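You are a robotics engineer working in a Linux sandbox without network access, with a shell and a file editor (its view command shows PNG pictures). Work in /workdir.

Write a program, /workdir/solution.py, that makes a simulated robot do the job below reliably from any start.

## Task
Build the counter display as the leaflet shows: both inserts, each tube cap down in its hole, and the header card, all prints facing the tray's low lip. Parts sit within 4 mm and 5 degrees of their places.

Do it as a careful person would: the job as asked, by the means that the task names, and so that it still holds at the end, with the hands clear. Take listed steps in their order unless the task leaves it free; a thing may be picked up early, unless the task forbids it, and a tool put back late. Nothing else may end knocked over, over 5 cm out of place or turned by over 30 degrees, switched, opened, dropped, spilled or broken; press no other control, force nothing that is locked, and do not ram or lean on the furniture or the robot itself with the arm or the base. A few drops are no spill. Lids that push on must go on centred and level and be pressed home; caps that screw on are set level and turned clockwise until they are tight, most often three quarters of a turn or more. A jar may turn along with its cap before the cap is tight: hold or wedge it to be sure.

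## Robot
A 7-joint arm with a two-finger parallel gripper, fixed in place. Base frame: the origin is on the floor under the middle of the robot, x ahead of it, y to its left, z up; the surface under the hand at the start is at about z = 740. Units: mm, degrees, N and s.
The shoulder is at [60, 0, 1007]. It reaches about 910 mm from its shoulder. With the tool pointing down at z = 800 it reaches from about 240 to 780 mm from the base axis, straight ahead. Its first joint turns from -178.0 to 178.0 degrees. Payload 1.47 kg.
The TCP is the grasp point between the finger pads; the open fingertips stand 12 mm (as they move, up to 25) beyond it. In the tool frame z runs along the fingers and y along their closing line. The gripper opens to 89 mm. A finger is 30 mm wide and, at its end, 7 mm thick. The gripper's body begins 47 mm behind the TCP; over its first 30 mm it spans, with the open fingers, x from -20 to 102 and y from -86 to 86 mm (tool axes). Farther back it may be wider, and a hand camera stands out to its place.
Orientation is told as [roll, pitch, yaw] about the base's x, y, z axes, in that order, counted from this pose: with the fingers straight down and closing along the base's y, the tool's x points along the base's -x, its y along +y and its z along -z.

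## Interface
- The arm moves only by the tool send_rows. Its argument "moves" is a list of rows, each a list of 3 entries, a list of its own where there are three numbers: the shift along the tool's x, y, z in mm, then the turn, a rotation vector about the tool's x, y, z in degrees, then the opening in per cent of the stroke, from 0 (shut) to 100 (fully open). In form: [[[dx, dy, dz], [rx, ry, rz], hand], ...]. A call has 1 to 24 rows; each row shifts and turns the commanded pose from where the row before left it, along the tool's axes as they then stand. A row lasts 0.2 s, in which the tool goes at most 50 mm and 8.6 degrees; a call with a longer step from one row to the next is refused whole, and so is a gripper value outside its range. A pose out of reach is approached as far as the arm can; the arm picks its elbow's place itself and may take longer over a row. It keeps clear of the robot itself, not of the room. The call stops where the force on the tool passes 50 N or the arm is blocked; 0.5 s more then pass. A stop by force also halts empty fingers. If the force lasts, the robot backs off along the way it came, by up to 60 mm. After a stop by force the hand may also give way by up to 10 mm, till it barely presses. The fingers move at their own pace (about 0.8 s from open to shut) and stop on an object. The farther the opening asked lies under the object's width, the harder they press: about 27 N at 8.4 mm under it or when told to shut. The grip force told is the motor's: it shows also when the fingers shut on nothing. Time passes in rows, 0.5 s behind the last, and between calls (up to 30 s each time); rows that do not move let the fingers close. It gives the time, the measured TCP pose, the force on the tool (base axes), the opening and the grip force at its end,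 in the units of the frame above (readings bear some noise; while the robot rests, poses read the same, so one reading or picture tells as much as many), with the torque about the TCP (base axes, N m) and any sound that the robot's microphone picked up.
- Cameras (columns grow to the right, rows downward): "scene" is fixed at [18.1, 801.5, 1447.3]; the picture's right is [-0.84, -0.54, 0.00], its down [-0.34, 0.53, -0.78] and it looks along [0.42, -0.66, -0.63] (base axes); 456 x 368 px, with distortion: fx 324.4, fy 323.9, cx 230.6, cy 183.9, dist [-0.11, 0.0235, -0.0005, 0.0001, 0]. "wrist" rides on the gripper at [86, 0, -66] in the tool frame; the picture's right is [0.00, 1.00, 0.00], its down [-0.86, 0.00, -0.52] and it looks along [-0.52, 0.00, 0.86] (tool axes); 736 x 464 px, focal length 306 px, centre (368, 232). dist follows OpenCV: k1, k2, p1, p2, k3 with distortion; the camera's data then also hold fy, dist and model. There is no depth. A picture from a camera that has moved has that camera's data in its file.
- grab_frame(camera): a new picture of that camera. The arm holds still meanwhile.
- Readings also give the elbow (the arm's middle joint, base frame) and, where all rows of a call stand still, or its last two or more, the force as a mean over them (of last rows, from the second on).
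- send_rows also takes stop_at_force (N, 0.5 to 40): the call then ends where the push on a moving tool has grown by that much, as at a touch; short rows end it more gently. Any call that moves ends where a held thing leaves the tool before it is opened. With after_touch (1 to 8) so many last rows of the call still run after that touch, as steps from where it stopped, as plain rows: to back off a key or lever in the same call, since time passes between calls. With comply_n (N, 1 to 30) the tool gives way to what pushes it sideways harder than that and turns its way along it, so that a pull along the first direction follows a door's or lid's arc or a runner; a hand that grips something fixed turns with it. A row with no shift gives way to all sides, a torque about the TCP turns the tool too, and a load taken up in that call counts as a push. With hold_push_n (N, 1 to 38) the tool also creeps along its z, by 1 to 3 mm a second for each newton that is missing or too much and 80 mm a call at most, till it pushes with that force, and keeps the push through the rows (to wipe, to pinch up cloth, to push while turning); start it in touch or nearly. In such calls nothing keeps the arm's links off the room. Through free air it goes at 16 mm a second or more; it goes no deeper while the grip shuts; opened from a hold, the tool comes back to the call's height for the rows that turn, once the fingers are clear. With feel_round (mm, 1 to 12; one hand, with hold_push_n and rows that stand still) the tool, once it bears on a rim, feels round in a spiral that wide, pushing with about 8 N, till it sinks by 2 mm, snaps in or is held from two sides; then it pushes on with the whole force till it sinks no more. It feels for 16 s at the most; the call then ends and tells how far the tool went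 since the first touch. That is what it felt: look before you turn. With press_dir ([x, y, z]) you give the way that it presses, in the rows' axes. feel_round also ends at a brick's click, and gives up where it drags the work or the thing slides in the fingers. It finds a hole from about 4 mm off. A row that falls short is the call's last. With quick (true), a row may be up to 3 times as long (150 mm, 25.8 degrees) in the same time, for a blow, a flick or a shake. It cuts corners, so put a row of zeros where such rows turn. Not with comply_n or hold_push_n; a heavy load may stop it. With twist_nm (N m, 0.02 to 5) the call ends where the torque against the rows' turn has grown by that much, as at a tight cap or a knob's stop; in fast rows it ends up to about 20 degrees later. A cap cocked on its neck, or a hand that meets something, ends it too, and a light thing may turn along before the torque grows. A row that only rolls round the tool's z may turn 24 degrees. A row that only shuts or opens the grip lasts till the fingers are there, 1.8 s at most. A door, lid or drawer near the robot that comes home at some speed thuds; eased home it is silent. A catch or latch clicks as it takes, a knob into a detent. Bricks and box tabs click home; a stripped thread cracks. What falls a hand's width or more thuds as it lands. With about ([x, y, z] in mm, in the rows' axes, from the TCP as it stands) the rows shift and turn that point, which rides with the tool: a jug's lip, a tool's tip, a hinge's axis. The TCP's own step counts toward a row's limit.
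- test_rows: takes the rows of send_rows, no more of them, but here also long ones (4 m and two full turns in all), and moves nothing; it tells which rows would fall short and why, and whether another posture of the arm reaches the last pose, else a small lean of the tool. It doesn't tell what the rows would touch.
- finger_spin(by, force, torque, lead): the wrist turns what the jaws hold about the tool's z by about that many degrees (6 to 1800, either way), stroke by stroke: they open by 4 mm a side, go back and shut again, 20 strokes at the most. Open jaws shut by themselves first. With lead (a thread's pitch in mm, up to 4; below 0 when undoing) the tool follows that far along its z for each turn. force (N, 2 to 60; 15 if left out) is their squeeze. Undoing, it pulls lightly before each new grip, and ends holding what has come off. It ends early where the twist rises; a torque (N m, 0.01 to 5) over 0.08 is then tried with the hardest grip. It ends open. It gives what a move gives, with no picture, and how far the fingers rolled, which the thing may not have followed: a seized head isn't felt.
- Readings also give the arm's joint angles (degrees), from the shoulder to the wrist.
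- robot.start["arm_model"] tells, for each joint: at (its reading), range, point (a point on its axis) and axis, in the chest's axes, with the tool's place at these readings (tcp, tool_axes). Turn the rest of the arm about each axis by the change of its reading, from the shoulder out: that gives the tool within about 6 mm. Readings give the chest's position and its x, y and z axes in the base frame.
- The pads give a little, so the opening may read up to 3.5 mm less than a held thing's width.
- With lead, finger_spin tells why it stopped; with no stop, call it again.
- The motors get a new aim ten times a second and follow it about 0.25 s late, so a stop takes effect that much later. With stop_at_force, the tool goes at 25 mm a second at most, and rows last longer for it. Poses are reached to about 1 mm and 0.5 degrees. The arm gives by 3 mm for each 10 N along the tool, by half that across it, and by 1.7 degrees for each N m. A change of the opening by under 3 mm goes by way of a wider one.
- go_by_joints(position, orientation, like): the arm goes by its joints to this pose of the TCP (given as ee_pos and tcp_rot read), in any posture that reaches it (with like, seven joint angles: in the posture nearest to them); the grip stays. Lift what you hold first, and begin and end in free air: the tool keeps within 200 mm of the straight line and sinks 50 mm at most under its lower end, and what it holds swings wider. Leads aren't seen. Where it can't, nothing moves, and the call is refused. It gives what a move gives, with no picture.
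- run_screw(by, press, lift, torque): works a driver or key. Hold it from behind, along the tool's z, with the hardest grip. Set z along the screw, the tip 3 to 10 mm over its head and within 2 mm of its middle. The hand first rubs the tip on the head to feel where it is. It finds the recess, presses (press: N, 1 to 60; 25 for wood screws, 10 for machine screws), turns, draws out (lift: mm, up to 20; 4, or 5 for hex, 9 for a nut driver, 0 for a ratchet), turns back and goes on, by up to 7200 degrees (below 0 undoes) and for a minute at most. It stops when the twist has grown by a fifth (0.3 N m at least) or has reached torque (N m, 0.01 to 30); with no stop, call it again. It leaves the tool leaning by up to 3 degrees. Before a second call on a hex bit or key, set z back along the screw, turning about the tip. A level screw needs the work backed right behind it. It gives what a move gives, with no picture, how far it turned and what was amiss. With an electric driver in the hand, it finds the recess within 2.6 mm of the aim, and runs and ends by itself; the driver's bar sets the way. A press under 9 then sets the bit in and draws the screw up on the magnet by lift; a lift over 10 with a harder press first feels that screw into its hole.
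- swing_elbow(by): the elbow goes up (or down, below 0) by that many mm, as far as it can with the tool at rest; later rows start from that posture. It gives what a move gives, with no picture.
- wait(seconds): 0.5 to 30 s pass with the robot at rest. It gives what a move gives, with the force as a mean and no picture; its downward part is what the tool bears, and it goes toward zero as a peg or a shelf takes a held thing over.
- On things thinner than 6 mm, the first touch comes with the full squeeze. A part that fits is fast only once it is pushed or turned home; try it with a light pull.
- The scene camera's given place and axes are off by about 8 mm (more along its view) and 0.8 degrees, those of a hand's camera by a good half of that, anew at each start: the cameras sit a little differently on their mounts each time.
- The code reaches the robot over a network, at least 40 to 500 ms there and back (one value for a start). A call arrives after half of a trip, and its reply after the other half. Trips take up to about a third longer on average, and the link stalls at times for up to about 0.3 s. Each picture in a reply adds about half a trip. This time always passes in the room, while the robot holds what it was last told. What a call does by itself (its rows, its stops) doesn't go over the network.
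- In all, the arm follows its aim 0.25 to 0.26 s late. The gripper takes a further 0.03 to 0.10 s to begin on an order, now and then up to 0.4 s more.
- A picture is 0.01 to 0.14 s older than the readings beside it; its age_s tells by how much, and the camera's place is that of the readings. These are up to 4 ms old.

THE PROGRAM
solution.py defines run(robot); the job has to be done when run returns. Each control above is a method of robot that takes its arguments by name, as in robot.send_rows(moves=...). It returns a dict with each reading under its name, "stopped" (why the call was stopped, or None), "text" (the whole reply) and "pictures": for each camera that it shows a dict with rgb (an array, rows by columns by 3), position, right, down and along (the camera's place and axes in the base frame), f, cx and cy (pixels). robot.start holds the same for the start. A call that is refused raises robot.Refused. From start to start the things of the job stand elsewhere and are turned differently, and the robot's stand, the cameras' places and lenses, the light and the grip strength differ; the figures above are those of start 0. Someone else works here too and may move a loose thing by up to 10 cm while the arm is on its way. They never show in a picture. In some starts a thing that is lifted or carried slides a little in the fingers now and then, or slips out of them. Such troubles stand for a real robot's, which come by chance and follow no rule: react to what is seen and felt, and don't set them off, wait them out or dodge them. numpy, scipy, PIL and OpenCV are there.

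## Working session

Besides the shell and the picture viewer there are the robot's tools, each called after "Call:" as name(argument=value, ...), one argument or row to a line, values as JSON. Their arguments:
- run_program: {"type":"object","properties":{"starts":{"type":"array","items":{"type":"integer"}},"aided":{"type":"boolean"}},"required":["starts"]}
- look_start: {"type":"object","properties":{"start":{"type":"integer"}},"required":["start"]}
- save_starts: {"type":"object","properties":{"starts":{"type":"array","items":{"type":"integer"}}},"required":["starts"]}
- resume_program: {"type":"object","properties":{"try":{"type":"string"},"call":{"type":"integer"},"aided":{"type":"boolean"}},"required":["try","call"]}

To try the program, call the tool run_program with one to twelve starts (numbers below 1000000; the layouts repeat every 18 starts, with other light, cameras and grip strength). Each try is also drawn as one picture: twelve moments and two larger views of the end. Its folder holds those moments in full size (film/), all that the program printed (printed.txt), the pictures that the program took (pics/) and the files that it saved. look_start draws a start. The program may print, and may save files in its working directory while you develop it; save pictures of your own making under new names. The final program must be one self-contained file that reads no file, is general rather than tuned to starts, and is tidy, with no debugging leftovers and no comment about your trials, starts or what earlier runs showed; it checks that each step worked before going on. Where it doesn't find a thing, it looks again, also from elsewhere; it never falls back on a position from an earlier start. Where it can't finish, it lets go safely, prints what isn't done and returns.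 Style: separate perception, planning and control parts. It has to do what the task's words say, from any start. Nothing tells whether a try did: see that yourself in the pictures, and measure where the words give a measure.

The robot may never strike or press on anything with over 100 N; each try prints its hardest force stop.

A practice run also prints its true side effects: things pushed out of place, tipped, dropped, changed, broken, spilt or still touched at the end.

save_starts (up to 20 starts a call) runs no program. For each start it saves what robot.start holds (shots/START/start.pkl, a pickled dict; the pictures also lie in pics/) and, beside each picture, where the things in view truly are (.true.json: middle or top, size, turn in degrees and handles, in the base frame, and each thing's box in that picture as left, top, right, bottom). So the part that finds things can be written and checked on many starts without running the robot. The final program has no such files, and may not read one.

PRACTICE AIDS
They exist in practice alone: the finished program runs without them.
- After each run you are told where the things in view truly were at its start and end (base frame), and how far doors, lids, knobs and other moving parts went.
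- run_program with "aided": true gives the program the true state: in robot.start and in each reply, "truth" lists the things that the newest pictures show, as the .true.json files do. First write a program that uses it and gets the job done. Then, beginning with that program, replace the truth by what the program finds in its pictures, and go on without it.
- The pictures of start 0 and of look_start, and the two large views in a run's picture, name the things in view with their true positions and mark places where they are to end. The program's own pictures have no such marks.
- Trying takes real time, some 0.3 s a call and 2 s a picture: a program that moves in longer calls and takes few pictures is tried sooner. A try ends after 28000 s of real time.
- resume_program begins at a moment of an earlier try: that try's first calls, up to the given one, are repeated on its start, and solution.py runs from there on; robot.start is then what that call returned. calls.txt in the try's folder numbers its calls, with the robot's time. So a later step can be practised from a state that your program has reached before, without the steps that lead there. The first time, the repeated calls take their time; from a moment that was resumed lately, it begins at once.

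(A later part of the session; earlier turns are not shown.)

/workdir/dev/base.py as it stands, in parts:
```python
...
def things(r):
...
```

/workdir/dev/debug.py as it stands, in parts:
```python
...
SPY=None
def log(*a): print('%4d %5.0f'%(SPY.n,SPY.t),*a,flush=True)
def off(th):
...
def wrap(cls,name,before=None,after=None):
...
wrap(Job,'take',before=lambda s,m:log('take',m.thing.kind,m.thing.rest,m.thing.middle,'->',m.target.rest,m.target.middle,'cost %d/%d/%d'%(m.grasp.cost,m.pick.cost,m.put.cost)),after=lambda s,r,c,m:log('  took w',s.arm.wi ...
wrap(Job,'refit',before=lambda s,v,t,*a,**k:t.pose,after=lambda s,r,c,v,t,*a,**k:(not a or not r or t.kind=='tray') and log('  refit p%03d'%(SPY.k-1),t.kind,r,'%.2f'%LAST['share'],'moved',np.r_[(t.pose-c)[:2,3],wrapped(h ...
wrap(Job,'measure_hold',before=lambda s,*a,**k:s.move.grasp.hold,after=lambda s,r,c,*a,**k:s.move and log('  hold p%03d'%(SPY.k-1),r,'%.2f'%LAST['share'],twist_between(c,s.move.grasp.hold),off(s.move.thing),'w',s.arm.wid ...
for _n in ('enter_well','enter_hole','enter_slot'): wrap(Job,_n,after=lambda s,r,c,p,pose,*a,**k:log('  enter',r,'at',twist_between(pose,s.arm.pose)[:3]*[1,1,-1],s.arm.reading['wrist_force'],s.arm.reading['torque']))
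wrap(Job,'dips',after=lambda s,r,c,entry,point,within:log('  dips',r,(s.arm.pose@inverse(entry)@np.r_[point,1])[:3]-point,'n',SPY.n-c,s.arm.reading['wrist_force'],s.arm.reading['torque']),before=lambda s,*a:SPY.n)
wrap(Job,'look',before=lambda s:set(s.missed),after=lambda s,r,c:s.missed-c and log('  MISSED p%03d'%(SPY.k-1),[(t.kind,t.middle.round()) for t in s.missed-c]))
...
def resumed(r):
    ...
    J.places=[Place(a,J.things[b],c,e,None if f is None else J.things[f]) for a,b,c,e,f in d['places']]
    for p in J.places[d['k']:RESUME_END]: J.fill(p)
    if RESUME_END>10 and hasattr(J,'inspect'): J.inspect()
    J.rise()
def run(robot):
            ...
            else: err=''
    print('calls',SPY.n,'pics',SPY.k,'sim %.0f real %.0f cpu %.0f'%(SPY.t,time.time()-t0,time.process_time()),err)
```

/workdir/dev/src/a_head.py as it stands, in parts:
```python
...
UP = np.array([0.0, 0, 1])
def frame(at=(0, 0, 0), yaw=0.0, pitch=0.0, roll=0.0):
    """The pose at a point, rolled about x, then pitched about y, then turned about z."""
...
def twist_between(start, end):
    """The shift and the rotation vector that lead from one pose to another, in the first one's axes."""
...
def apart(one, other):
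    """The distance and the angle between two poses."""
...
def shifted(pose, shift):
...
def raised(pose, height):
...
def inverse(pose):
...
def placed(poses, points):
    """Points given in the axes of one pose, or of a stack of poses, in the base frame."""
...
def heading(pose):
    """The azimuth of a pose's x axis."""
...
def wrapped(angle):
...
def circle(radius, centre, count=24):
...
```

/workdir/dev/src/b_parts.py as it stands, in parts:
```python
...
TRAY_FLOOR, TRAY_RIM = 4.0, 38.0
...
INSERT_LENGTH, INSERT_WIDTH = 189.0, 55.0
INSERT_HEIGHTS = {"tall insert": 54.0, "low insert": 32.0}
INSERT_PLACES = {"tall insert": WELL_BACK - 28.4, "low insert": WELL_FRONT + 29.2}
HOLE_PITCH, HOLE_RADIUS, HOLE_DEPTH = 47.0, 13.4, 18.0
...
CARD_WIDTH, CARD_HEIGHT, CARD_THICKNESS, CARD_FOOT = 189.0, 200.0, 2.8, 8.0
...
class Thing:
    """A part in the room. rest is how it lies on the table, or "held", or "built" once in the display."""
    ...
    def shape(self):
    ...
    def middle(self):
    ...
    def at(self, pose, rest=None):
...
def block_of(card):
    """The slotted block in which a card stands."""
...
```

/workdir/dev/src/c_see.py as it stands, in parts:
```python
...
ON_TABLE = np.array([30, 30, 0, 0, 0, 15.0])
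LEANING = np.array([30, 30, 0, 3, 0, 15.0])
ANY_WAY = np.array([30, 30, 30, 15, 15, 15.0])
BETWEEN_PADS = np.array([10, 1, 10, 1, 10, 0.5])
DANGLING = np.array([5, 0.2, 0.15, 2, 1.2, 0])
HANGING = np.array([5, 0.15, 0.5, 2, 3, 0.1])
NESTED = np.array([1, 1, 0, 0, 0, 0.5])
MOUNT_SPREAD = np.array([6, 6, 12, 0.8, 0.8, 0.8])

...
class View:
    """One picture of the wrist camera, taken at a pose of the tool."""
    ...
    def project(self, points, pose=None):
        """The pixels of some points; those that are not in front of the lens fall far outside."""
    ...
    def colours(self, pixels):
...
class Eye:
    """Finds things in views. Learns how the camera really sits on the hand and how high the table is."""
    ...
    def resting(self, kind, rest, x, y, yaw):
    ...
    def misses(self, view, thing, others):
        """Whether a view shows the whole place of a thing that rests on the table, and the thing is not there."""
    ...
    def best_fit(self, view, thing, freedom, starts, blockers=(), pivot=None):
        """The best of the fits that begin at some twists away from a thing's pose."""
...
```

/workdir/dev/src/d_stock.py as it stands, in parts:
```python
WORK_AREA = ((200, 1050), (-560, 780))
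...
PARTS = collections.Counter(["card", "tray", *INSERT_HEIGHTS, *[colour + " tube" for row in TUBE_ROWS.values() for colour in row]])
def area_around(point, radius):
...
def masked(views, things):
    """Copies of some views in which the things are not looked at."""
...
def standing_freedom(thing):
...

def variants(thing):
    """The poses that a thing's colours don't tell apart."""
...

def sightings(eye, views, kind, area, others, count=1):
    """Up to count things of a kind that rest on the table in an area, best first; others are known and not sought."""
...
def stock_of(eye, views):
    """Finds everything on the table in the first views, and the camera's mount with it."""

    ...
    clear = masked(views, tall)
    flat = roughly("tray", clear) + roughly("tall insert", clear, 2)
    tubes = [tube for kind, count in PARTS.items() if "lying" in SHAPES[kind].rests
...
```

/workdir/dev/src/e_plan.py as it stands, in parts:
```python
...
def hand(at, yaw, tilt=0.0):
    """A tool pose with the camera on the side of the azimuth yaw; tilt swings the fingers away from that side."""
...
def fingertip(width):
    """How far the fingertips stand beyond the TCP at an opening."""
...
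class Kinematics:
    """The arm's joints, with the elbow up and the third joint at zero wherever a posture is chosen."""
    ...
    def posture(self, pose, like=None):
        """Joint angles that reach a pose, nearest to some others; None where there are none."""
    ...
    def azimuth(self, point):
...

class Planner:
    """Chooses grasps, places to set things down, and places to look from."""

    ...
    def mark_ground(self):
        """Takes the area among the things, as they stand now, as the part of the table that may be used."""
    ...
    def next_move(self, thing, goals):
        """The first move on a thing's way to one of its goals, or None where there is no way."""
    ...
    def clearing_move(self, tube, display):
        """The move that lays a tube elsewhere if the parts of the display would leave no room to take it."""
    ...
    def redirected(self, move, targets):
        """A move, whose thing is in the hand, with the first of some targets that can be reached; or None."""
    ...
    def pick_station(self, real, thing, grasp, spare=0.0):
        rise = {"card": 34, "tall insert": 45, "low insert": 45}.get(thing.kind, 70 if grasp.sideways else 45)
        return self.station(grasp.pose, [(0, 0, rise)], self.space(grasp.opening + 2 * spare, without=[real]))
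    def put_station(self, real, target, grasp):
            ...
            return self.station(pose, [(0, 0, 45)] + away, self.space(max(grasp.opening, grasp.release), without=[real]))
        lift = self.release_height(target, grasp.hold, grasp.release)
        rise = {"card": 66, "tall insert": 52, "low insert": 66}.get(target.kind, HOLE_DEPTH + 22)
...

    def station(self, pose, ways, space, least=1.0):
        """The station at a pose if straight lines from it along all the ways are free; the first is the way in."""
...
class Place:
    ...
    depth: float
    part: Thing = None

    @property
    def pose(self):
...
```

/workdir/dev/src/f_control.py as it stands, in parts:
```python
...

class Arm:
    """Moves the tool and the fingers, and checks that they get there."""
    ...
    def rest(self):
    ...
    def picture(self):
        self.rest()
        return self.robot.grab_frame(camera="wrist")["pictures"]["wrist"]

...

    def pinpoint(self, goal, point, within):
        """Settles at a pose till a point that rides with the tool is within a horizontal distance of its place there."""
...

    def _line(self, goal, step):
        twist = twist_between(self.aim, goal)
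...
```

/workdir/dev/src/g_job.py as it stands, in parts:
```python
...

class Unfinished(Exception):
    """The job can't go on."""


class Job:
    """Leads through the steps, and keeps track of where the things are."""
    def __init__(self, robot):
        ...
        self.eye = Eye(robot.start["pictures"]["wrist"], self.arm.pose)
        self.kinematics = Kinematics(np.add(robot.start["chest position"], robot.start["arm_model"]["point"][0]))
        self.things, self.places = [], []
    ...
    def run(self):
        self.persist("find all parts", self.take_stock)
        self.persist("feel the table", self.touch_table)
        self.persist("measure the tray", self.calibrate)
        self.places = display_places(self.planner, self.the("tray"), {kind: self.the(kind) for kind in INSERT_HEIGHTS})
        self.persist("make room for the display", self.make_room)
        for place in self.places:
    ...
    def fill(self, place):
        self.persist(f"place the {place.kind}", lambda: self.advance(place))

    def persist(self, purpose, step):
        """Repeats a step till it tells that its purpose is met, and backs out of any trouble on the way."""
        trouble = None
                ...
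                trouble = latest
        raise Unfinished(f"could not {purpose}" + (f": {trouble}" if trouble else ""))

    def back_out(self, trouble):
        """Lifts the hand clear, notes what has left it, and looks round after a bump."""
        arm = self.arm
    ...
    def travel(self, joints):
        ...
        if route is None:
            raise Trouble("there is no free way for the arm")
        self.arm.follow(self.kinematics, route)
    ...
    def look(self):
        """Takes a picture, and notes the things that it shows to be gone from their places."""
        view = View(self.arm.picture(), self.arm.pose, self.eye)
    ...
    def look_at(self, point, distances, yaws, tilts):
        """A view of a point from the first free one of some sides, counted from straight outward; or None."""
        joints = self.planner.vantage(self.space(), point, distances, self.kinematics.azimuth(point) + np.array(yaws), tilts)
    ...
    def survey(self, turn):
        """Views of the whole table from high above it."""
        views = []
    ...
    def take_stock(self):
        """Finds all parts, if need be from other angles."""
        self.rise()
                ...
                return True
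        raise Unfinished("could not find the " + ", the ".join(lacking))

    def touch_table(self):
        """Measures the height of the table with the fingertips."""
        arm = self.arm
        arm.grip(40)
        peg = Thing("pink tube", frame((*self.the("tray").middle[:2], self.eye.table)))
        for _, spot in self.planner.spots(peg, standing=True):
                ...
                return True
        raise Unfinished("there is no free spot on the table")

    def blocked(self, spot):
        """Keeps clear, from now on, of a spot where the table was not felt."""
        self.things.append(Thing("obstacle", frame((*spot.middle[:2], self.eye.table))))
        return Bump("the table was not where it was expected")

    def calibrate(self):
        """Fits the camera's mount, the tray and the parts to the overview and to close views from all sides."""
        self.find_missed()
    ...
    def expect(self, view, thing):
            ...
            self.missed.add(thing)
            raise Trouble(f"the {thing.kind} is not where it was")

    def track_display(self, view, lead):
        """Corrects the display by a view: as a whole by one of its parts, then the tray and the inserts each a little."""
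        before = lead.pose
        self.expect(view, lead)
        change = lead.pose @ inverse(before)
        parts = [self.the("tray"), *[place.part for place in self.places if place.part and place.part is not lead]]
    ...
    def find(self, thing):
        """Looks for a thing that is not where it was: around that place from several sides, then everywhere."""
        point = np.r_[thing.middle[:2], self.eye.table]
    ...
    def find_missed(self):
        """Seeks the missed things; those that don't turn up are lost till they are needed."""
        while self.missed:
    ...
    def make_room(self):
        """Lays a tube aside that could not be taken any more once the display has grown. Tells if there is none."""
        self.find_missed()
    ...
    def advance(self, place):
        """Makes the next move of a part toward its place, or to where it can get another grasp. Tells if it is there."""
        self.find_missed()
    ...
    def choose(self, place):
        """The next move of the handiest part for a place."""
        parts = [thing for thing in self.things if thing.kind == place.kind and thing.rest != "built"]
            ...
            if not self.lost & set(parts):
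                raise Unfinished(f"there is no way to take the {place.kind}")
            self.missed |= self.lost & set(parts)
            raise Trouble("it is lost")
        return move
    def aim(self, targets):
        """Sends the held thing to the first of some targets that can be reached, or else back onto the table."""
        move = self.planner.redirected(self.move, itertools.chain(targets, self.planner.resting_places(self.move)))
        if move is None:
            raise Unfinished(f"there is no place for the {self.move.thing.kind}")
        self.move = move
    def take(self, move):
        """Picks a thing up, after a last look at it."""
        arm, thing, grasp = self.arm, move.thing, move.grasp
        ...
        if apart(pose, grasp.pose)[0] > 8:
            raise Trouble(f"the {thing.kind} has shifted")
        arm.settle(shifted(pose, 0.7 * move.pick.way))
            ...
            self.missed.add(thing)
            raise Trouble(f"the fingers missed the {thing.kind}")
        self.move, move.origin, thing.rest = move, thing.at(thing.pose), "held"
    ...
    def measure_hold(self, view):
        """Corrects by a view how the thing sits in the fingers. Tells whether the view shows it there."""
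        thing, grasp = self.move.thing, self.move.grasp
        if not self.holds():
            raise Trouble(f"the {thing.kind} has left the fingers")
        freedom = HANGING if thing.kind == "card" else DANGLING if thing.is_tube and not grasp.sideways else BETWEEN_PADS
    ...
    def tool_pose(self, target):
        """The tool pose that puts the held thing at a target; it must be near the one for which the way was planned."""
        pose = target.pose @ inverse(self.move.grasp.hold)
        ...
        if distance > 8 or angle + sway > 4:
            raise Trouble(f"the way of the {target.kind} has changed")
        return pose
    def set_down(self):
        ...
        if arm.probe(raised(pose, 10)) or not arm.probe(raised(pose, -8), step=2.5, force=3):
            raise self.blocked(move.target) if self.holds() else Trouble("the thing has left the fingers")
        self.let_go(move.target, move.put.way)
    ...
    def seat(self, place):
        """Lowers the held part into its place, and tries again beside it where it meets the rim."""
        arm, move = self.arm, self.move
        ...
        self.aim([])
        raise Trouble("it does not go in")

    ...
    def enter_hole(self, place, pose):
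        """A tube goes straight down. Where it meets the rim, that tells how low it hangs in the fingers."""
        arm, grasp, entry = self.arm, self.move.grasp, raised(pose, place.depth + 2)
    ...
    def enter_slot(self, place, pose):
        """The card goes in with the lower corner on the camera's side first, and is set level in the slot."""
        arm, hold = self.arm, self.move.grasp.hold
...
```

View /workdir/view/a.png

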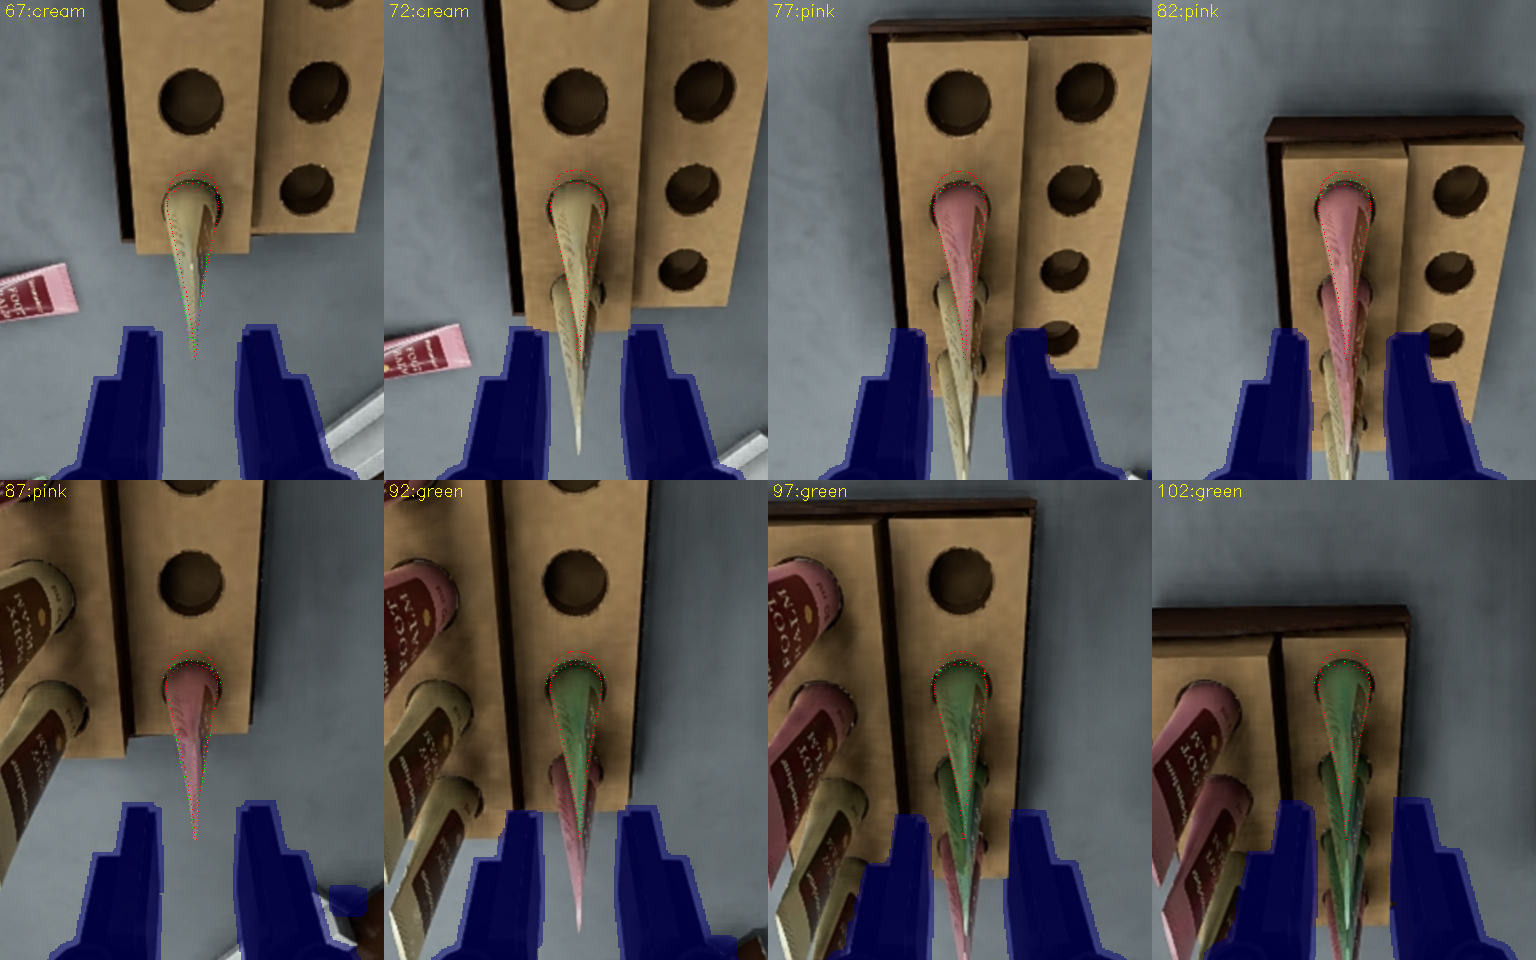

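```bash
cd /workdir && cp -r dev/src dev/src_v1 && python3 - <<'EOF'
import re
p='dev/src/e_plan.py'; s=open(p).read()
old=s[s.index("        lift = self.release_height(target, grasp.hold, grasp.release)"):s.index("    def station(self, pose, ways, space, least=1.0):")]
new='''        space = self.space(grasp.release, without=[real])
        if target.kind == "low insert":
            tray = next(thing for thing in self.things if thing.kind == "tray")
            return (self.station(tipping(tray) @ pose, [(0, 0, 50)], space, least=0.5)
                    and self.station(raised(pose, 36), [(0, 0, 30)], space))
        rise = {"card": 66, "tall insert": 52}.get(target.kind, HOLE_DEPTH + 22)
        return self.station(pose, [(0, 0, rise)], space, least=0.5)

'''
s=s.replace(old,new)
s=s.replace('''class Planner:
    """Chooses''','''def tipping(tray):
    """The motion from the low insert's place to the pose at which it is let go.

    No finger fits between the two inserts, so it leans forward, with its front edge down behind the tray's lip.
    """
    edge = tray.pose @ frame((0, INSERT_PLACES["low insert"] - INSERT_WIDTH / 2, TRAY_FLOOR))
    return edge @ frame((0, 4, 7), roll=25) @ inverse(edge)


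class Planner:
    """Chooses''')
s=s.replace('''    def station(self, pose, ways, space, least=1.0):''','''    def touch_station(self, point, yaw, opening):
        """The pose at which upright fingers touch a point, and the station just over it; or None."""
        pose = hand(point + fingertip(opening) * UP, yaw)
        station = self.station(raised(pose, 3), [(0, 0, 40)], self.space(opening))
        return station and replace(station, pose=pose)

    def station(self, pose, ways, space, least=1.0):''').replace('"""The pose at which upright fingers touch a point, and the station just over it; or None."""','"""The station at which upright fingers touch a point, or None."""')
open(p,'w').write(s)

p='dev/src/c_see.py'; s=open(p).read()
s=s.replace("ANY_WAY = np.array([30, 30, 30, 15, 15, 15.0])\n","")
s=s.replace("MOUNT_SPREAD =","IN_SLOT = np.array([1.5, 1, 0, 2, 0, 0.5])\nMOUNT_SPREAD =")
open(p,'w').write(s)

p='dev/src/d_stock.py'; s=open(p).read()
s=s.replace('''def sightings(''','''def fills_hole(view, tube):
    """Whether a tube is in the hole in which it should stand; an empty hole is far darker than the insert's top."""
    rings = (circle(radius, (0, 0, HOLE_DEPTH)) for radius in (HOLE_RADIUS / 3, HOLE_RADIUS + 6))
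    hole, top = (np.median(view.colours(view.project(placed(tube.pose, ring))[:, None]).sum(-1)) for ring in rings)
    return hole > 0.48 * top


def sightings(''')
open(p,'w').write(s)

p='dev/src/f_control.py'; s=open(p).read()
old=s[s.index("    def pinpoint("):s.index("    def _line(")]
new='''    def pinpoint(self, goal, mark, within):
        """Settles at a pose till a mark that rides with the tool is within some distances, along its x and y, of its place.

        Gives the mean upward force there.
        """
        riding, correction = inverse(goal) @ mark, np.zeros(3)
        for _ in range(6):
            self.settle(shifted(goal, correction))
            force = self.rest()
            error = (mark - self.pose @ riding)[:3, 3]
            if (np.abs(error @ mark[:3, :2]) < within).all():
                break
            correction += 0.6 * error
        return force

'''
s=s.replace(old,new)
s=s.replace('''class Arm:''','''class Unfinished(Exception):
    """The job can't go on."""


class Arm:''')
open(p,'w').write(s)
EOF
cat > dev/src/g_scout.py <<'EOF'


SURVEY_HEIGHT = 360.0


class Scout:
    """Leads the arm about, looks, and keeps track of where the things are."""

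    def __init__(self, robot):
        self.arm = Arm(robot)
        self.eye = Eye(robot.start["pictures"]["wrist"], self.arm.pose)
        self.kinematics = Kinematics(np.add(robot.start["chest position"], robot.start["arm_model"]["point"][0]))
        self.things, self.overview = [], []
        self.planner = Planner(self.kinematics, self.eye, self.things)
        self.move = None
        self.missed, self.lost = set(), set()

    def the(self, kind):
        return next(thing for thing in self.things if thing.kind == kind)

    def others(self, thing):
        return [other for other in self.things if other is not thing]

    def display(self):
        """The tray and the parts that are in it."""
        return [self.the("tray"), *[thing for thing in self.things if thing.rest == "built"]]

    # ---------------------------------------------------------------- getting about

    def space(self):
        if self.move is None:
            return self.planner.space(self.arm.opening)
        return self.planner.space(self.arm.width, self.move.thing, self.move.grasp.hold)

    def travel(self, joints):
        route = self.space().route(self.arm.joints, joints)
        if route is None:
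            raise Trouble("there is no free way for the arm")
        self.arm.follow(self.kinematics, route)

    def rise(self):
        height = self.eye.table + SURVEY_HEIGHT - self.arm.pose[2, 3]
        if height > 0:
            self.arm.glide(raised(self.arm.aim, height))

    # ---------------------------------------------------------------- looking

    def look(self):
        """Takes a picture, and notes the things that it shows to be gone from their places."""
        view = View(self.arm.picture(), self.arm.pose, self.eye)
        if self.move is not None:
            self.move.thing.pose = self.arm.pose @ self.move.grasp.hold
        if self.planner.ground is not None:
            self.missed |= {thing for thing in self.things if thing.kind in PARTS and thing not in self.lost
                            and self.eye.misses(view, thing, self.others(thing))}
        return view

    def look_at(self, point, distances, yaws, tilts):
        """A view of a point from the first free one of some sides, counted from straight outward; or None."""
        joints = self.planner.vantage(self.space(), point, distances, self.kinematics.azimuth(point) + np.array(yaws), tilts)
        if joints is None:
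            return None
        self.travel(joints)
        return self.look()

    def look_around(self, point):
        """Wide views of a point from one side after another."""
        for yaws in ((0, 30, -30), (80, 55), (-80, -55)):
            view = self.look_at(point, (380, 430, 330, 500), yaws, (-23, -10, -40, -55))
            if view is not None:
                yield view

    def survey(self, turn):
        """Views of the whole table from high above it."""
        views = []
        for pose in self.planner.survey_poses(turn):
            if self.planner.ground is None:
                self.arm.settle(pose, self.kinematics.posture(pose))
            elif (joints := self.planner.first_free(self.space(), [raised(pose, up) for up in (0, 40, 80)])) is not None:
                self.travel(joints)
            else:
                continue
            views.append(self.look())
        return views

    # ---------------------------------------------------------------- the first measurements

    def take_stock(self):
        """Finds all parts, if need be from other angles."""
        self.rise()
        for turn in (0, 10, -10):
            self.overview = self.survey(turn)
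            self.things[:] = stock_of(self.eye, self.overview)
            lacking = PARTS - collections.Counter(thing.kind for thing in self.things)
            if not lacking:
                self.planner.mark_ground()
                return True
        raise Unfinished("could not find the " + ", the ".join(lacking))

    def touch_table(self):
        """Measures the height of the table with the fingertips."""
        arm = self.arm
        arm.grip(40)
        peg = Thing("pink tube", frame((*self.the("tray").middle[:2], self.eye.table)))
        for _, spot in self.planner.spots(peg, standing=True):
            station = self.planner.touch_station(spot.pose[:3, 3], self.kinematics.azimuth(spot.middle), arm.opening)
            if station is not None:
                self.travel(station.before)
                if arm.probe(raised(station.pose, 12)) or not arm.probe(raised(station.pose, -15), step=2.5, force=3):
                    raise self.blocked(spot)
                change = arm.pose[2, 3] - station.pose[2, 3]
                self.eye.table += change
                for thing in self.things:
                    thing.pose = raised(thing.pose, change)
                arm.glide(raised(station.pose, 50))
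                return True
        raise Unfinished("there is no free spot on the table")

    def blocked(self, spot):
        """Keeps clear, from now on, of a spot where the table was not felt."""
        self.things.append(Thing("obstacle", frame((*spot.middle[:2], self.eye.table))))
        return Bump("the table was not where it was expected")

    def calibrate(self):
        """Fits the camera's mount, the tray and the parts to the overview and to close views from all sides."""
        self.find_missed()
        tray, views = self.the("tray"), list(self.overview)
        for yaws, tilts in (((0, 30, -30), (0, -15)), ((90, 70, 50), (-10, -25, 5)), ((-90, -70, -50), (-10, -25, 5)),
                            ((-145, 145, -125, 125), (-10, 5, 20))):
            views.append(self.look_at(tray.middle, (250, 290, 330, 380), yaws, tilts))
        views = masked([view for view in views if view], [thing for thing in self.things if thing.kind in ("leaflet", "card")])
        flat = [thing for thing in self.things if thing.kind in PARTS and thing.kind != "card" and thing not in self.missed]
        self.eye.calibrate(views, flat, self.things)
        return tray not in self.missed

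    # ---------------------------------------------------------------- keeping track

    def refit(self, view, thing, freedom, shifts=((0, 0),)):
        """Corrects a resting thing's pose by the best fit from some shifted starts. Tells whether the view bears it out."""
        fitted, share = self.eye.best_fit(view, thing, freedom, [(x, y, 0, 0, 0, 0) for x, y in shifts], self.others(thing))
        if share > thing.shape.sure:
            thing.pose = fitted.pose
            self.missed.discard(thing)
        return share > thing.shape.sure

    def expect(self, view, thing):
        if not self.refit(view, thing, standing_freedom(thing), mistakable_shifts(thing)):
            self.missed.add(thing)
            raise Trouble(f"the {thing.kind} is not where it was")

    def track_display(self, view, first, shifts=None):
        """Corrects the display by a view: as a whole by one of its parts, then the tray and the inserts each a little.

        Tells whether the view shows it.
        """
        parts = self.display()
        bearing = sorted((part for part in parts if part.kind in ("tray", *INSERT_HEIGHTS)), key=lambda part: part is not first)
        for lead in bearing:
            before = lead.pose
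            if self.refit(view, lead, ON_TABLE, mistakable_shifts(lead) if shifts is None else shifts):
                for part in set(parts) - {lead}:
                    part.pose = lead.pose @ inverse(before) @ part.pose
                for part in bearing:
                    if part is not lead:
                        self.refit(view, part, NESTED)
                return True
        return False

    def expect_display(self, view, first):
        if not self.track_display(view, first):
            self.missed.add(self.the("tray"))
            raise Trouble("the display is not where it was")

    def find(self, thing):
        """Looks for a thing that is not where it was: around that place from several sides, then everywhere."""
        point, display = np.r_[thing.middle[:2], self.eye.table], self.display()
        if thing in display and len(display) > 1:
            around = list(itertools.product(range(-100, 101, 20), repeat=2))
            return any(self.track_display(view, self.the("tall insert"), around) for view in self.look_around(point))
        return (any(self.find_in([view], thing, area_around(point, 190)) for view in self.look_around(point))
                or self.find_in(self.survey(10 * (thing in self.lost)), thing, WORK_AREA))

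    def find_in(self, views, thing, area):
        for found in sightings(self.eye, views, thing.kind, area, self.others(thing)):
            thing.pose, thing.rest = found.pose, found.rest
            if thing.kind == "card":
                self.the("block").pose = block_of(thing).pose
            return True
        return False

    def find_missed(self):
        """Seeks the missed things; those that don't turn up are lost till they are needed."""
        while self.missed:
            thing = min(self.missed, key=self.things.index)
            (self.lost.discard if self.find(thing) else self.lost.add)(thing)
            self.missed.discard(thing)
EOF
git mv 2>/dev/null; rm dev/src/g_job.py; cat > dev/src/h_job.py <<'EOF'


# ======================================================================================
# The job
# ======================================================================================

ATTEMPTS, SQUEEZE = 14, 10.0
ENTRY_OFFSETS = ((0, 0), (0, 0), (1, 0), (-1, 0), (0, 1), (0, -1))
SLOT_OFFSETS = [(0, across) for across in (0, 0.6, -0.6, 0, 1.2, -1.2, 1.8, -1.8)]
CARD_TIP = 3.0


class Job(Scout):
    """Leads through the steps."""

    def __init__(self, robot):
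        super().__init__(robot)
        self.places = []

    def build(self):
        self.persist("find all parts", self.take_stock)
        self.persist("feel the table", self.touch_table)
        self.persist("measure the tray", self.calibrate)
        self.places = display_places(self.planner, self.the("tray"), {kind: self.the(kind) for kind in INSERT_HEIGHTS})
        self.persist("make room for the display", self.make_room)
        for place in self.places:
            self.fill(place)

    def fill(self, place):
        self.persist(f"place the {place.kind}", lambda: self.advance(place))
        place.done = True

    def undone(self):
        return [place.kind for place in self.places if not place.done] or ["everything"]

    def withdraw(self):
        """Sets down what is still held, and lifts the hand clear."""
        arm = self.arm
        try:
            self.persist("set the part down", self.put_away)
        except Unfinished:
            arm.probe(raised(arm.pose, self.eye.table - arm.pose[2, 3]))
            arm.grip(arm.width + 20)
        arm.probe(raised(arm.pose, max(20, self.eye.table + SURVEY_HEIGHT - arm.pose[2, 3])), step=15, force=10)

    def put_away(self):
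        if self.move is not None:
            self.aim([])
            self.set_down()
        return True

    def persist(self, purpose, step):
        """Repeats a step till it tells that its purpose is met, and backs out of any trouble on the way."""
        trouble = None
        for _ in range(ATTEMPTS):
            try:
                if trouble is not None:
                    self.back_out(trouble)
                    trouble = None
                if step():
                    return
            except Trouble as latest:
                trouble = latest
        raise Unfinished(f"could not {purpose}" + (f": {trouble}" if trouble else ""))

    def back_out(self, trouble):
        """Lifts the hand clear, notes what has left it, and looks round after a bump."""
        arm = self.arm
        arm.rest()
        dropped = self.move is not None and not self.holds()
        if dropped:
            thing, self.move = self.move.thing, None
            self.miss(thing, arm.pose)
        if arm.pose[2, 3] < self.eye.table + 200:
            arm.probe(raised(arm.pose, 50))
        if isinstance(trouble, Bump) and not dropped and self.planner.ground is not None:
            self.survey(0)

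    def miss(self, thing, near):
        """Notes that a thing has got away near a pose, and has to be sought on the table."""
        thing.rest = next(iter(thing.shape.rests))
        thing.pose = self.eye.resting(thing.kind, thing.rest, *near[:2, 3], heading(thing.pose)).pose
        self.missed.add(thing)

    # ---------------------------------------------------------------- choosing moves

    def make_room(self):
        """Lays a tube aside that could not be taken any more once the display has grown. Tells if there is none."""
        self.find_missed()
        if self.move is None:
            display = finished_display(self.planner, self.the("tray"))
            moves = (self.planner.clearing_move(thing, display) for thing in self.things if thing.is_tube)
            move = next(filter(None, moves), None)
            if move is None:
                return True
            self.take(move)
        self.aim([(0, self.move.target)])
        self.set_down()
        return False

    def advance(self, place):
        """Makes the next move of a part toward its place, or to where it can get another grasp. Tells if it is there."""
        self.find_missed()
        if place.part is not None:
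            return self.confirm(place)
        if self.move is None:
            self.take(self.choose(place))
        target = self.move.target
        goals = sorted(place.goals(), key=lambda goal: apart(goal[1].pose, target.pose)[1])
        self.aim(goals if target.rest == "built" else [(0, target)])
        if self.move.target.rest == "built":
            self.seat(place)
            return self.confirm(place)
        self.set_down()
        return False

    def choose(self, place):
        """The next move of the handiest part for a place."""
        parts = [thing for thing in self.things if thing.kind == place.kind and thing.rest != "built"]
        parts.sort(key=lambda thing: np.linalg.norm(thing.middle - self.arm.pose[:3, 3]) + 1000 * (thing.rest == "lying"))
        moves = (self.planner.next_move(part, place.goals()) for part in parts if part not in self.lost)
        move = next(filter(None, moves), None)
        if move is None:
            if not self.lost & set(parts):
                raise Unfinished(f"there is no way to take the {place.kind}")
            self.missed |= self.lost & set(parts)
            raise Trouble("it is lost")
        return move

    def aim(self, targets):
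        """Sends the held thing to the first of some targets that can be reached, or else back onto the table."""
        move = self.planner.redirected(self.move, itertools.chain(targets, self.planner.resting_places(self.move)))
        if move is None:
            raise Unfinished(f"there is no place for the {self.move.thing.kind}")
        self.move = move

    # ---------------------------------------------------------------- taking and setting down

    def take(self, move):
        """Picks a thing up, after a last look at it."""
        arm, thing, grasp = self.arm, move.thing, move.grasp
        arm.grip(grasp.opening)
        self.travel(move.pick.before)
        self.expect(self.look(), thing)
        pose = thing.pose @ inverse(move.origin.pose) @ grasp.pose
        if apart(pose, grasp.pose)[0] > 8:
            raise Trouble(f"the {thing.kind} has shifted")
        arm.settle(shifted(pose, 0.7 * move.pick.way))
        if not arm.probe(raised(pose, 2)):
            arm.settle(pose)
            arm.grip(grasp.width - SQUEEZE)
        if abs(arm.width - grasp.width) > 3.5 or arm.opening > grasp.width or not self.holds():
            arm.grip(grasp.opening)
            self.missed.add(thing)
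            raise Trouble(f"the fingers missed the {thing.kind}")
        self.move, move.origin, thing.rest = move, thing.at(thing.pose), "held"
        arm.glide(shifted(pose, move.pick.way))
        if thing.kind in INSERT_HEIGHTS:
            self.measure_hold(self.look())

    def holds(self):
        """Whether something is between the fingers."""
        return self.arm.width > self.arm.opening + 1.5

    def measure_hold(self, view):
        """Corrects by a view how the thing sits in the fingers. Tells whether the view shows it there."""
        thing, grasp = self.move.thing, self.move.grasp
        if not self.holds():
            raise Trouble(f"the {thing.kind} has left the fingers")
        freedom = HANGING if thing.kind == "card" else DANGLING if thing.is_tube and not grasp.sideways else BETWEEN_PADS
        pinch = self.arm.pose @ frame((0, 0, fingertip(grasp.width) - 5))
        fitted, share = self.eye.best_fit(view, thing, freedom, [np.zeros(6)], pivot=pinch)
        if share < 0.7:
            shifts = np.linspace(-60, 60, 9) if thing.kind in INSERT_HEIGHTS else (-10, 0, 10)
            starts = [(x, 0, 0, 0, tilt, 0) for x in shifts for tilt in np.linspace(-24, 24, 7)]
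            other = self.eye.best_fit(view, thing, freedom, starts, pivot=pinch)
            fitted, share = other if other[1] > share + 0.1 else (fitted, share)
        if share > thing.shape.sure:
            thing.pose, grasp.hold = fitted.pose, inverse(self.arm.pose) @ fitted.pose
        return share > thing.shape.sure

    def tool_pose(self, target):
        """The tool pose that puts the held thing at a target; it must be near the one for which the way was planned."""
        pose = target.pose @ inverse(self.move.grasp.hold)
        distance, angle = apart(target.pose, self.move.target.pose)
        sway = apart(self.move.put.pose @ self.move.grasp.hold, self.move.target.pose)[1]
        if distance > 8 or angle + sway > 4:
            raise Trouble(f"the way of the {target.kind} has changed")
        return pose

    def set_down(self):
        arm, move = self.arm, self.move
        self.travel(move.put.before)
        self.measure_hold(self.look())
        pose = self.tool_pose(move.target)
        arm.settle(raised(pose, 35))
        if arm.probe(raised(pose, 10)) or not arm.probe(raised(pose, -8), step=2.5, force=3):
            raise self.blocked(move.target) if self.holds() else Trouble("the thing has left the fingers")
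        self.let_go(move.target, move.put.way)

    def let_go(self, target, way):
        thing = self.move.thing
        self.arm.grip(self.move.grasp.release)
        thing.pose, thing.rest, self.move = target.pose, target.rest, None
        self.arm.glide(shifted(self.arm.aim, way))

    # ---------------------------------------------------------------- seating

    def seat(self, place):
        """Lowers the held part into its place, and tries again beside it where it meets the rim."""
        arm, move, is_card = self.arm, self.move, place.kind == "card"
        enter = {"tall insert": self.enter_well, "low insert": self.enter_tipped,
                 "card": self.enter_slot}.get(place.kind, self.enter_hole)
        hover = shifted(move.put.pose, move.put.way - 7 * place.pose[:3, 1] * is_card)
        self.travel(move.put.before)
        for across in SLOT_OFFSETS if is_card else ENTRY_OFFSETS:
            if apart(arm.aim, hover)[0] > 3:
                arm.glide(raised(arm.aim, hover[2, 3] - arm.aim[2, 3]))
                arm.settle(hover)
            view = self.look()
            if not self.measure_hold(view) and not is_card:
                break
            self.expect_display(view, self.the("tall insert") if place.kind == "low insert" else place.base)
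            target = min((goal for _, goal in place.goals()), key=lambda goal: apart(goal.pose, move.target.pose)[1])
            if enter(place, shifted(self.tool_pose(target), place.pose[:3, :2] @ across)):
                place.part = move.thing
                self.let_go(place.goals()[0][1], move.put.way)
                return
            if place.kind not in INSERT_HEIGHTS:
                self.feel_hang(place)
        self.aim([])
        raise Trouble("it does not go in")

    def feel_hang(self, place):
        """Learns how low the held part hangs in the fingers from where it has met the rim or the floor."""
        grasp = self.move.grasp
        part = self.arm.pose @ grasp.hold
        lowest = placed(part, self.move.thing.shape.corners)[:, 2].min()
        error = min(place.pose[2, 3] + np.array([0, place.depth]) - lowest, key=abs)
        if abs(error) < 10:
            grasp.hold = inverse(self.arm.pose) @ raised(part, error)

    def dips(self, entry, within, mark=None):
        """Leads the tool down to a pose at which the held part, or a mark on it, is just over a rim, and then just past it.

        Tells whether nothing was in the way.
        """
        arm = self.arm
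        arm.settle(raised(entry, max(6, arm.pose[2, 3] - entry[2, 3])))
        if arm.probe(entry):
            return False
        free = arm.pinpoint(entry, entry @ self.move.grasp.hold if mark is None else mark, within)
        arm.settle(raised(arm.aim, -4.5))
        return arm.rest() - free < 1.8

    def bottoms(self, pose):
        """Pushes down. Tells whether the tool comes to rest at about a pose."""
        return abs(self.arm.probe(raised(pose, -7), step=3, force=3) - 7) < 3

    def enter_well(self, place, pose):
        """The tall insert goes down a little ahead of its place, clear of the wall behind it, and then back."""
        ahead = shifted(pose, -4 * place.pose[:3, 1])
        if not self.dips(raised(ahead, place.depth + 2), (0.4, 1)) or self.arm.probe(raised(ahead, 4)) > 4:
            return False
        self.arm.settle(raised(pose, 4))
        return self.bottoms(pose)

    def enter_tipped(self, place, pose):
        """The low insert goes in with its front edge first."""
        tipped = tipping(place.base) @ pose
        return self.dips(raised(tipped, 13), (0.4, 0.6)) and self.arm.probe(tipped, step=3) < 3

    def enter_hole(self, place, pose):
        """A tube goes straight down."""
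        return self.dips(raised(pose, place.depth + 2), (0.4, 0.4)) and self.bottoms(pose)

    def enter_slot(self, place, pose):
        """The card goes in with the lower corner on the camera's side first, and is set level in the slot."""
        arm, hold = self.arm, self.move.grasp.hold
        side = np.sign(hold[0, 0])
        corner = pose @ hold @ frame((side * CARD_WIDTH / 2, 0, 0))
        along = side * corner[:3, 0]
        tipped = corner @ frame(pitch=side * CARD_TIP) @ inverse(corner) @ pose
        start = (0, 0, place.depth + 1.5) - 4 * along
        if not self.dips(shifted(tipped, start), (1, 0.2), shifted(corner, start)):
            return False
        arm.settle(shifted(arm.aim, 5 * along))
        if arm.probe(raised(arm.aim, -12), step=3):
            return False
        arm.settle(raised(pose, place.depth - 12))
        return self.bottoms(pose)

    def confirm(self, place):
        """Tells whether a part that was let go sits in its place. One that is gone has to be sought."""
        part = place.part
        if part.kind == "low insert":
            self.press_home(part)
        view = self.look()
        self.expect_display(view, part if part.kind in INSERT_HEIGHTS else place.base)
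        if part.kind == "card":
            return self.refit(view, part, IN_SLOT) or any(self.refit(other, part, IN_SLOT) for other in self.look_around(part.middle))
        if part.is_tube and not fills_hole(view, part):
            place.part = None
            self.miss(part, place.pose)
        return place.part is not None

    def press_home(self, insert):
        """Presses on an insert's top with the fingertips, and feels that it lies flat on the tray's floor."""
        self.arm.grip(20)
        top = insert.pose[:3, 3] + INSERT_HEIGHTS[insert.kind] * UP
        yaws = sorted(heading(insert.pose) + np.array([0, 180]), key=lambda yaw: abs(wrapped(yaw - heading(self.arm.pose))))
        station = next(filter(None, (self.planner.touch_station(top, yaw, self.arm.opening) for yaw in yaws)), None)
        if station is not None:
            self.travel(station.before)
            if not self.bottoms(station.pose):
                raise Trouble(f"the {insert.kind} does not lie flat")
            self.arm.glide(raised(station.pose, 60))


def run(robot):
    job = Job(robot)
    try:
        job.build()
    except Unfinished as reason:
        print(f"Stopped: {reason}. Not done: {', '.join(job.undone())}.")
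    job.withdraw()
EOF
python3 - <<'EOF'
p='/workdir/dev/src/e_plan.py'; s=open(p).read()
s=s.replace("    part: Thing = None\n","    part: Thing = None\n    done: bool = False\n")
open(p,'w').write(s)
p='/workdir/dev/src/d_stock.py'; s=open(p).read()
s=s.replace('''def variants(''','''def mistakable_shifts(thing):
    """The shifts by which a fit can be led astray: an insert's holes look alike."""
    return [(x, 0) for x in ((0, HOLE_PITCH, -HOLE_PITCH) if thing.kind in INSERT_HEIGHTS else (0,))]


def variants(''')
open(p,'w').write(s)
p='/workdir/dev/debug.py'; s=open(p).read()
s=s.replace("(not a or not r or t.kind=='tray') and","(a[0] is not NESTED or not r or t.kind=='tray') and")
s=s.replace("('enter_well','enter_hole','enter_slot')","('enter_well','enter_hole','enter_slot','enter_tipped')")
i=s.index("wrap(Job,'dips'"); j=s.index("\n",i)
s=s[:i]+"wrap(Job,'dips',after=lambda s,r,c,entry,within,mark=None:log('  dips',r,twist_between(m:=(entry@s.move.grasp.hold if mark is None else mark),s.arm.pose@inverse(entry)@m)[:3],'n',SPY.n-c,s.arm.reading['wrist_force'],s.arm.reading['torque']),before=lambda s,*a:SPY.n)\nwrap(Job,'bottoms',after=lambda s,r,c,pose:log('  bottoms',r,'%.1f'%(s.arm.pose[2,3]-pose[2,3])))\nwrap(Job,'confirm',after=lambda s,r,c,p:log('  confirm',r,p.part and off(p.part)))"+s[j:]
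s=s.replace("""    for p in J.places[d['k']:RESUME_END]: J.fill(p)
    if RESUME_END>10 and hasattr(J,'inspect'): J.inspect()
    J.rise()""","""    for p in J.places[d['k']:RESUME_END]: J.fill(p)
    J.withdraw()""")
s=s.replace("""    print('calls',SPY.n""","""    L=open('log.txt').read(); print([l for l in L.split('\\n') if l.startswith('Stopped')],'troubles',L.count('TROUBLE'),'finds',L.count('FIND'),'misfits',L.count('enter False'))
    print('calls',SPY.n""")
open(p,'w').write(s)
EOF
dev/mk.sh; cat dev/t1.py; cat dev/t3.py
```

```text
exec(open('/workdir/dev/pt.py').read())
F=lambda e:str(np.round(e).astype(int).tolist()).replace(' ','')
for run in RUNS[int(sys.argv[1]):int(sys.argv[2])]:
    eye=Eye(); t0=time.time()
    views,T=load(sorted(glob.glob(run+'/s?.pkl')),eye)
    W=stock_of(eye,views)
    print(run[-7:],len(W),F(twist_between(np.eye(4),eye.mount)[:3]),end=' ')
    for t in W:
        if t.kind in('tin','block'): continue
        print(t.kind[:3]+F(err(t,T)),'%d/%d'%(100*eye.shows(views,t),100*eye.fit(views,t,LEANING if t.kind=='card' else ON_TABLE,[o for o in W if o is not t],(2,))[1]),end=' ')
    print('t %.1f'%(time.time()-t0))
    pickle.dump((eye.mount,[(t.kind,t.pose,t.rest) for t in W]),open(run+'/stock.pk','wb'))
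exec(open('/workdir/dev/pt.py').read())
kin=Kinematics((60,0,1007))
def desc(m):
    g=m.grasp; T=inverse(m.thing.pose)@g.pose
    z=g.pose[:3,2]; 
    return '%s>%s c%d/%d/%d tilt%d'%(m.thing.rest[0],m.target.rest[0],g.cost,m.pick.cost,m.put.cost,np.degrees(np.arccos(np.clip(-z[2],-1,1))))
for run in RUNS[int(sys.argv[1]):int(sys.argv[2])]:
    eye=Eye(); W=[Thing(*w) for w in pickle.load(open(run+'/stock.pk','rb'))[1]]
    P=Planner(kin,eye,W); P.mark_ground(); t0=time.time()
    one=lambda k:[t for t in W if t.kind==k][0]
    q=kin.posture(P.survey_poses()[-1]); out=[]
    assert all(kin.posture(p) is not None for p in P.survey_poses())
    def do(th,goals):
        global q
        for i in range(4):
            t1=time.time(); m=P.next_move(th,goals); t1=time.time()-t1
            if m is None: out.append('FAIL '+th.kind+str(th.middle.round())); th.pose,th.rest=goals[0][1].pose,'built'; return
            r1=P.space(m.grasp.opening).route(q,m.pick.before)
            r2=P.space(m.grasp.width,th,m.grasp.hold,without=[th]).route(m.pick.before,m.put.before)
            if r1 is None or r2 is None: out.append('NOROUTE %s %s'%(r1 is None,r2 is None))
            if not th.is_tube or m.target.rest=='lying' or m.grasp.cost>25 or t1>4: out.append(th.kind[:4]+' '+desc(m)+(' n%d'%len(r2) if r2 is not None else '')+(' T%.0f'%t1 if t1>4 else ''))
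            th.pose,th.rest=m.target.pose,m.target.rest
            q=kin.posture(shifted(m.put.pose,m.put.way),m.put.before)
            if th.rest=='built': return
        out.append('LOOP')
    tray=one('tray')
    ins={k:insert_goals(one(k),tray)[0][1] for k in INSERT_HEIGHTS}
    disp=list(ins.values())+[hole_goal(Thing(c+' tube',None),ins[k],i) for k,row in TUBE_ROWS.items() for i,c in enumerate(row)]
    for th in [t for t in W if t.is_tube]:
        m=P.clearing_move(th,disp)
        if m: out.append('CLEAR '+th.kind[:4]+' '+desc(m)); th.pose=m.target.pose
    for k in INSERT_HEIGHTS:
        do(one(k),insert_goals(one(k),tray)); one(k).pose=insert_goals(one(k),tray)[0][1].pose
    for k,row in TUBE_ROWS.items():
        order=range(4) if tray.pose[:3,0]@kin.outward(tray.middle)>0 else range(3,-1,-1)
        for i in order:
            c=[t for t in W if t.kind==row[i]+' tube' and t.rest!='built']
            th=min(c,key=lambda t:np.linalg.norm(t.middle[:2]-[60,0]))
            do(th,[(0,hole_goal(th,one(k),i))])
    do(one('card'),[(0,slot_goal(one('card'),tray))])
    print(run[-7:],'t %.0f'%(time.time()-t0),' | '.join(out),flush=True)
```

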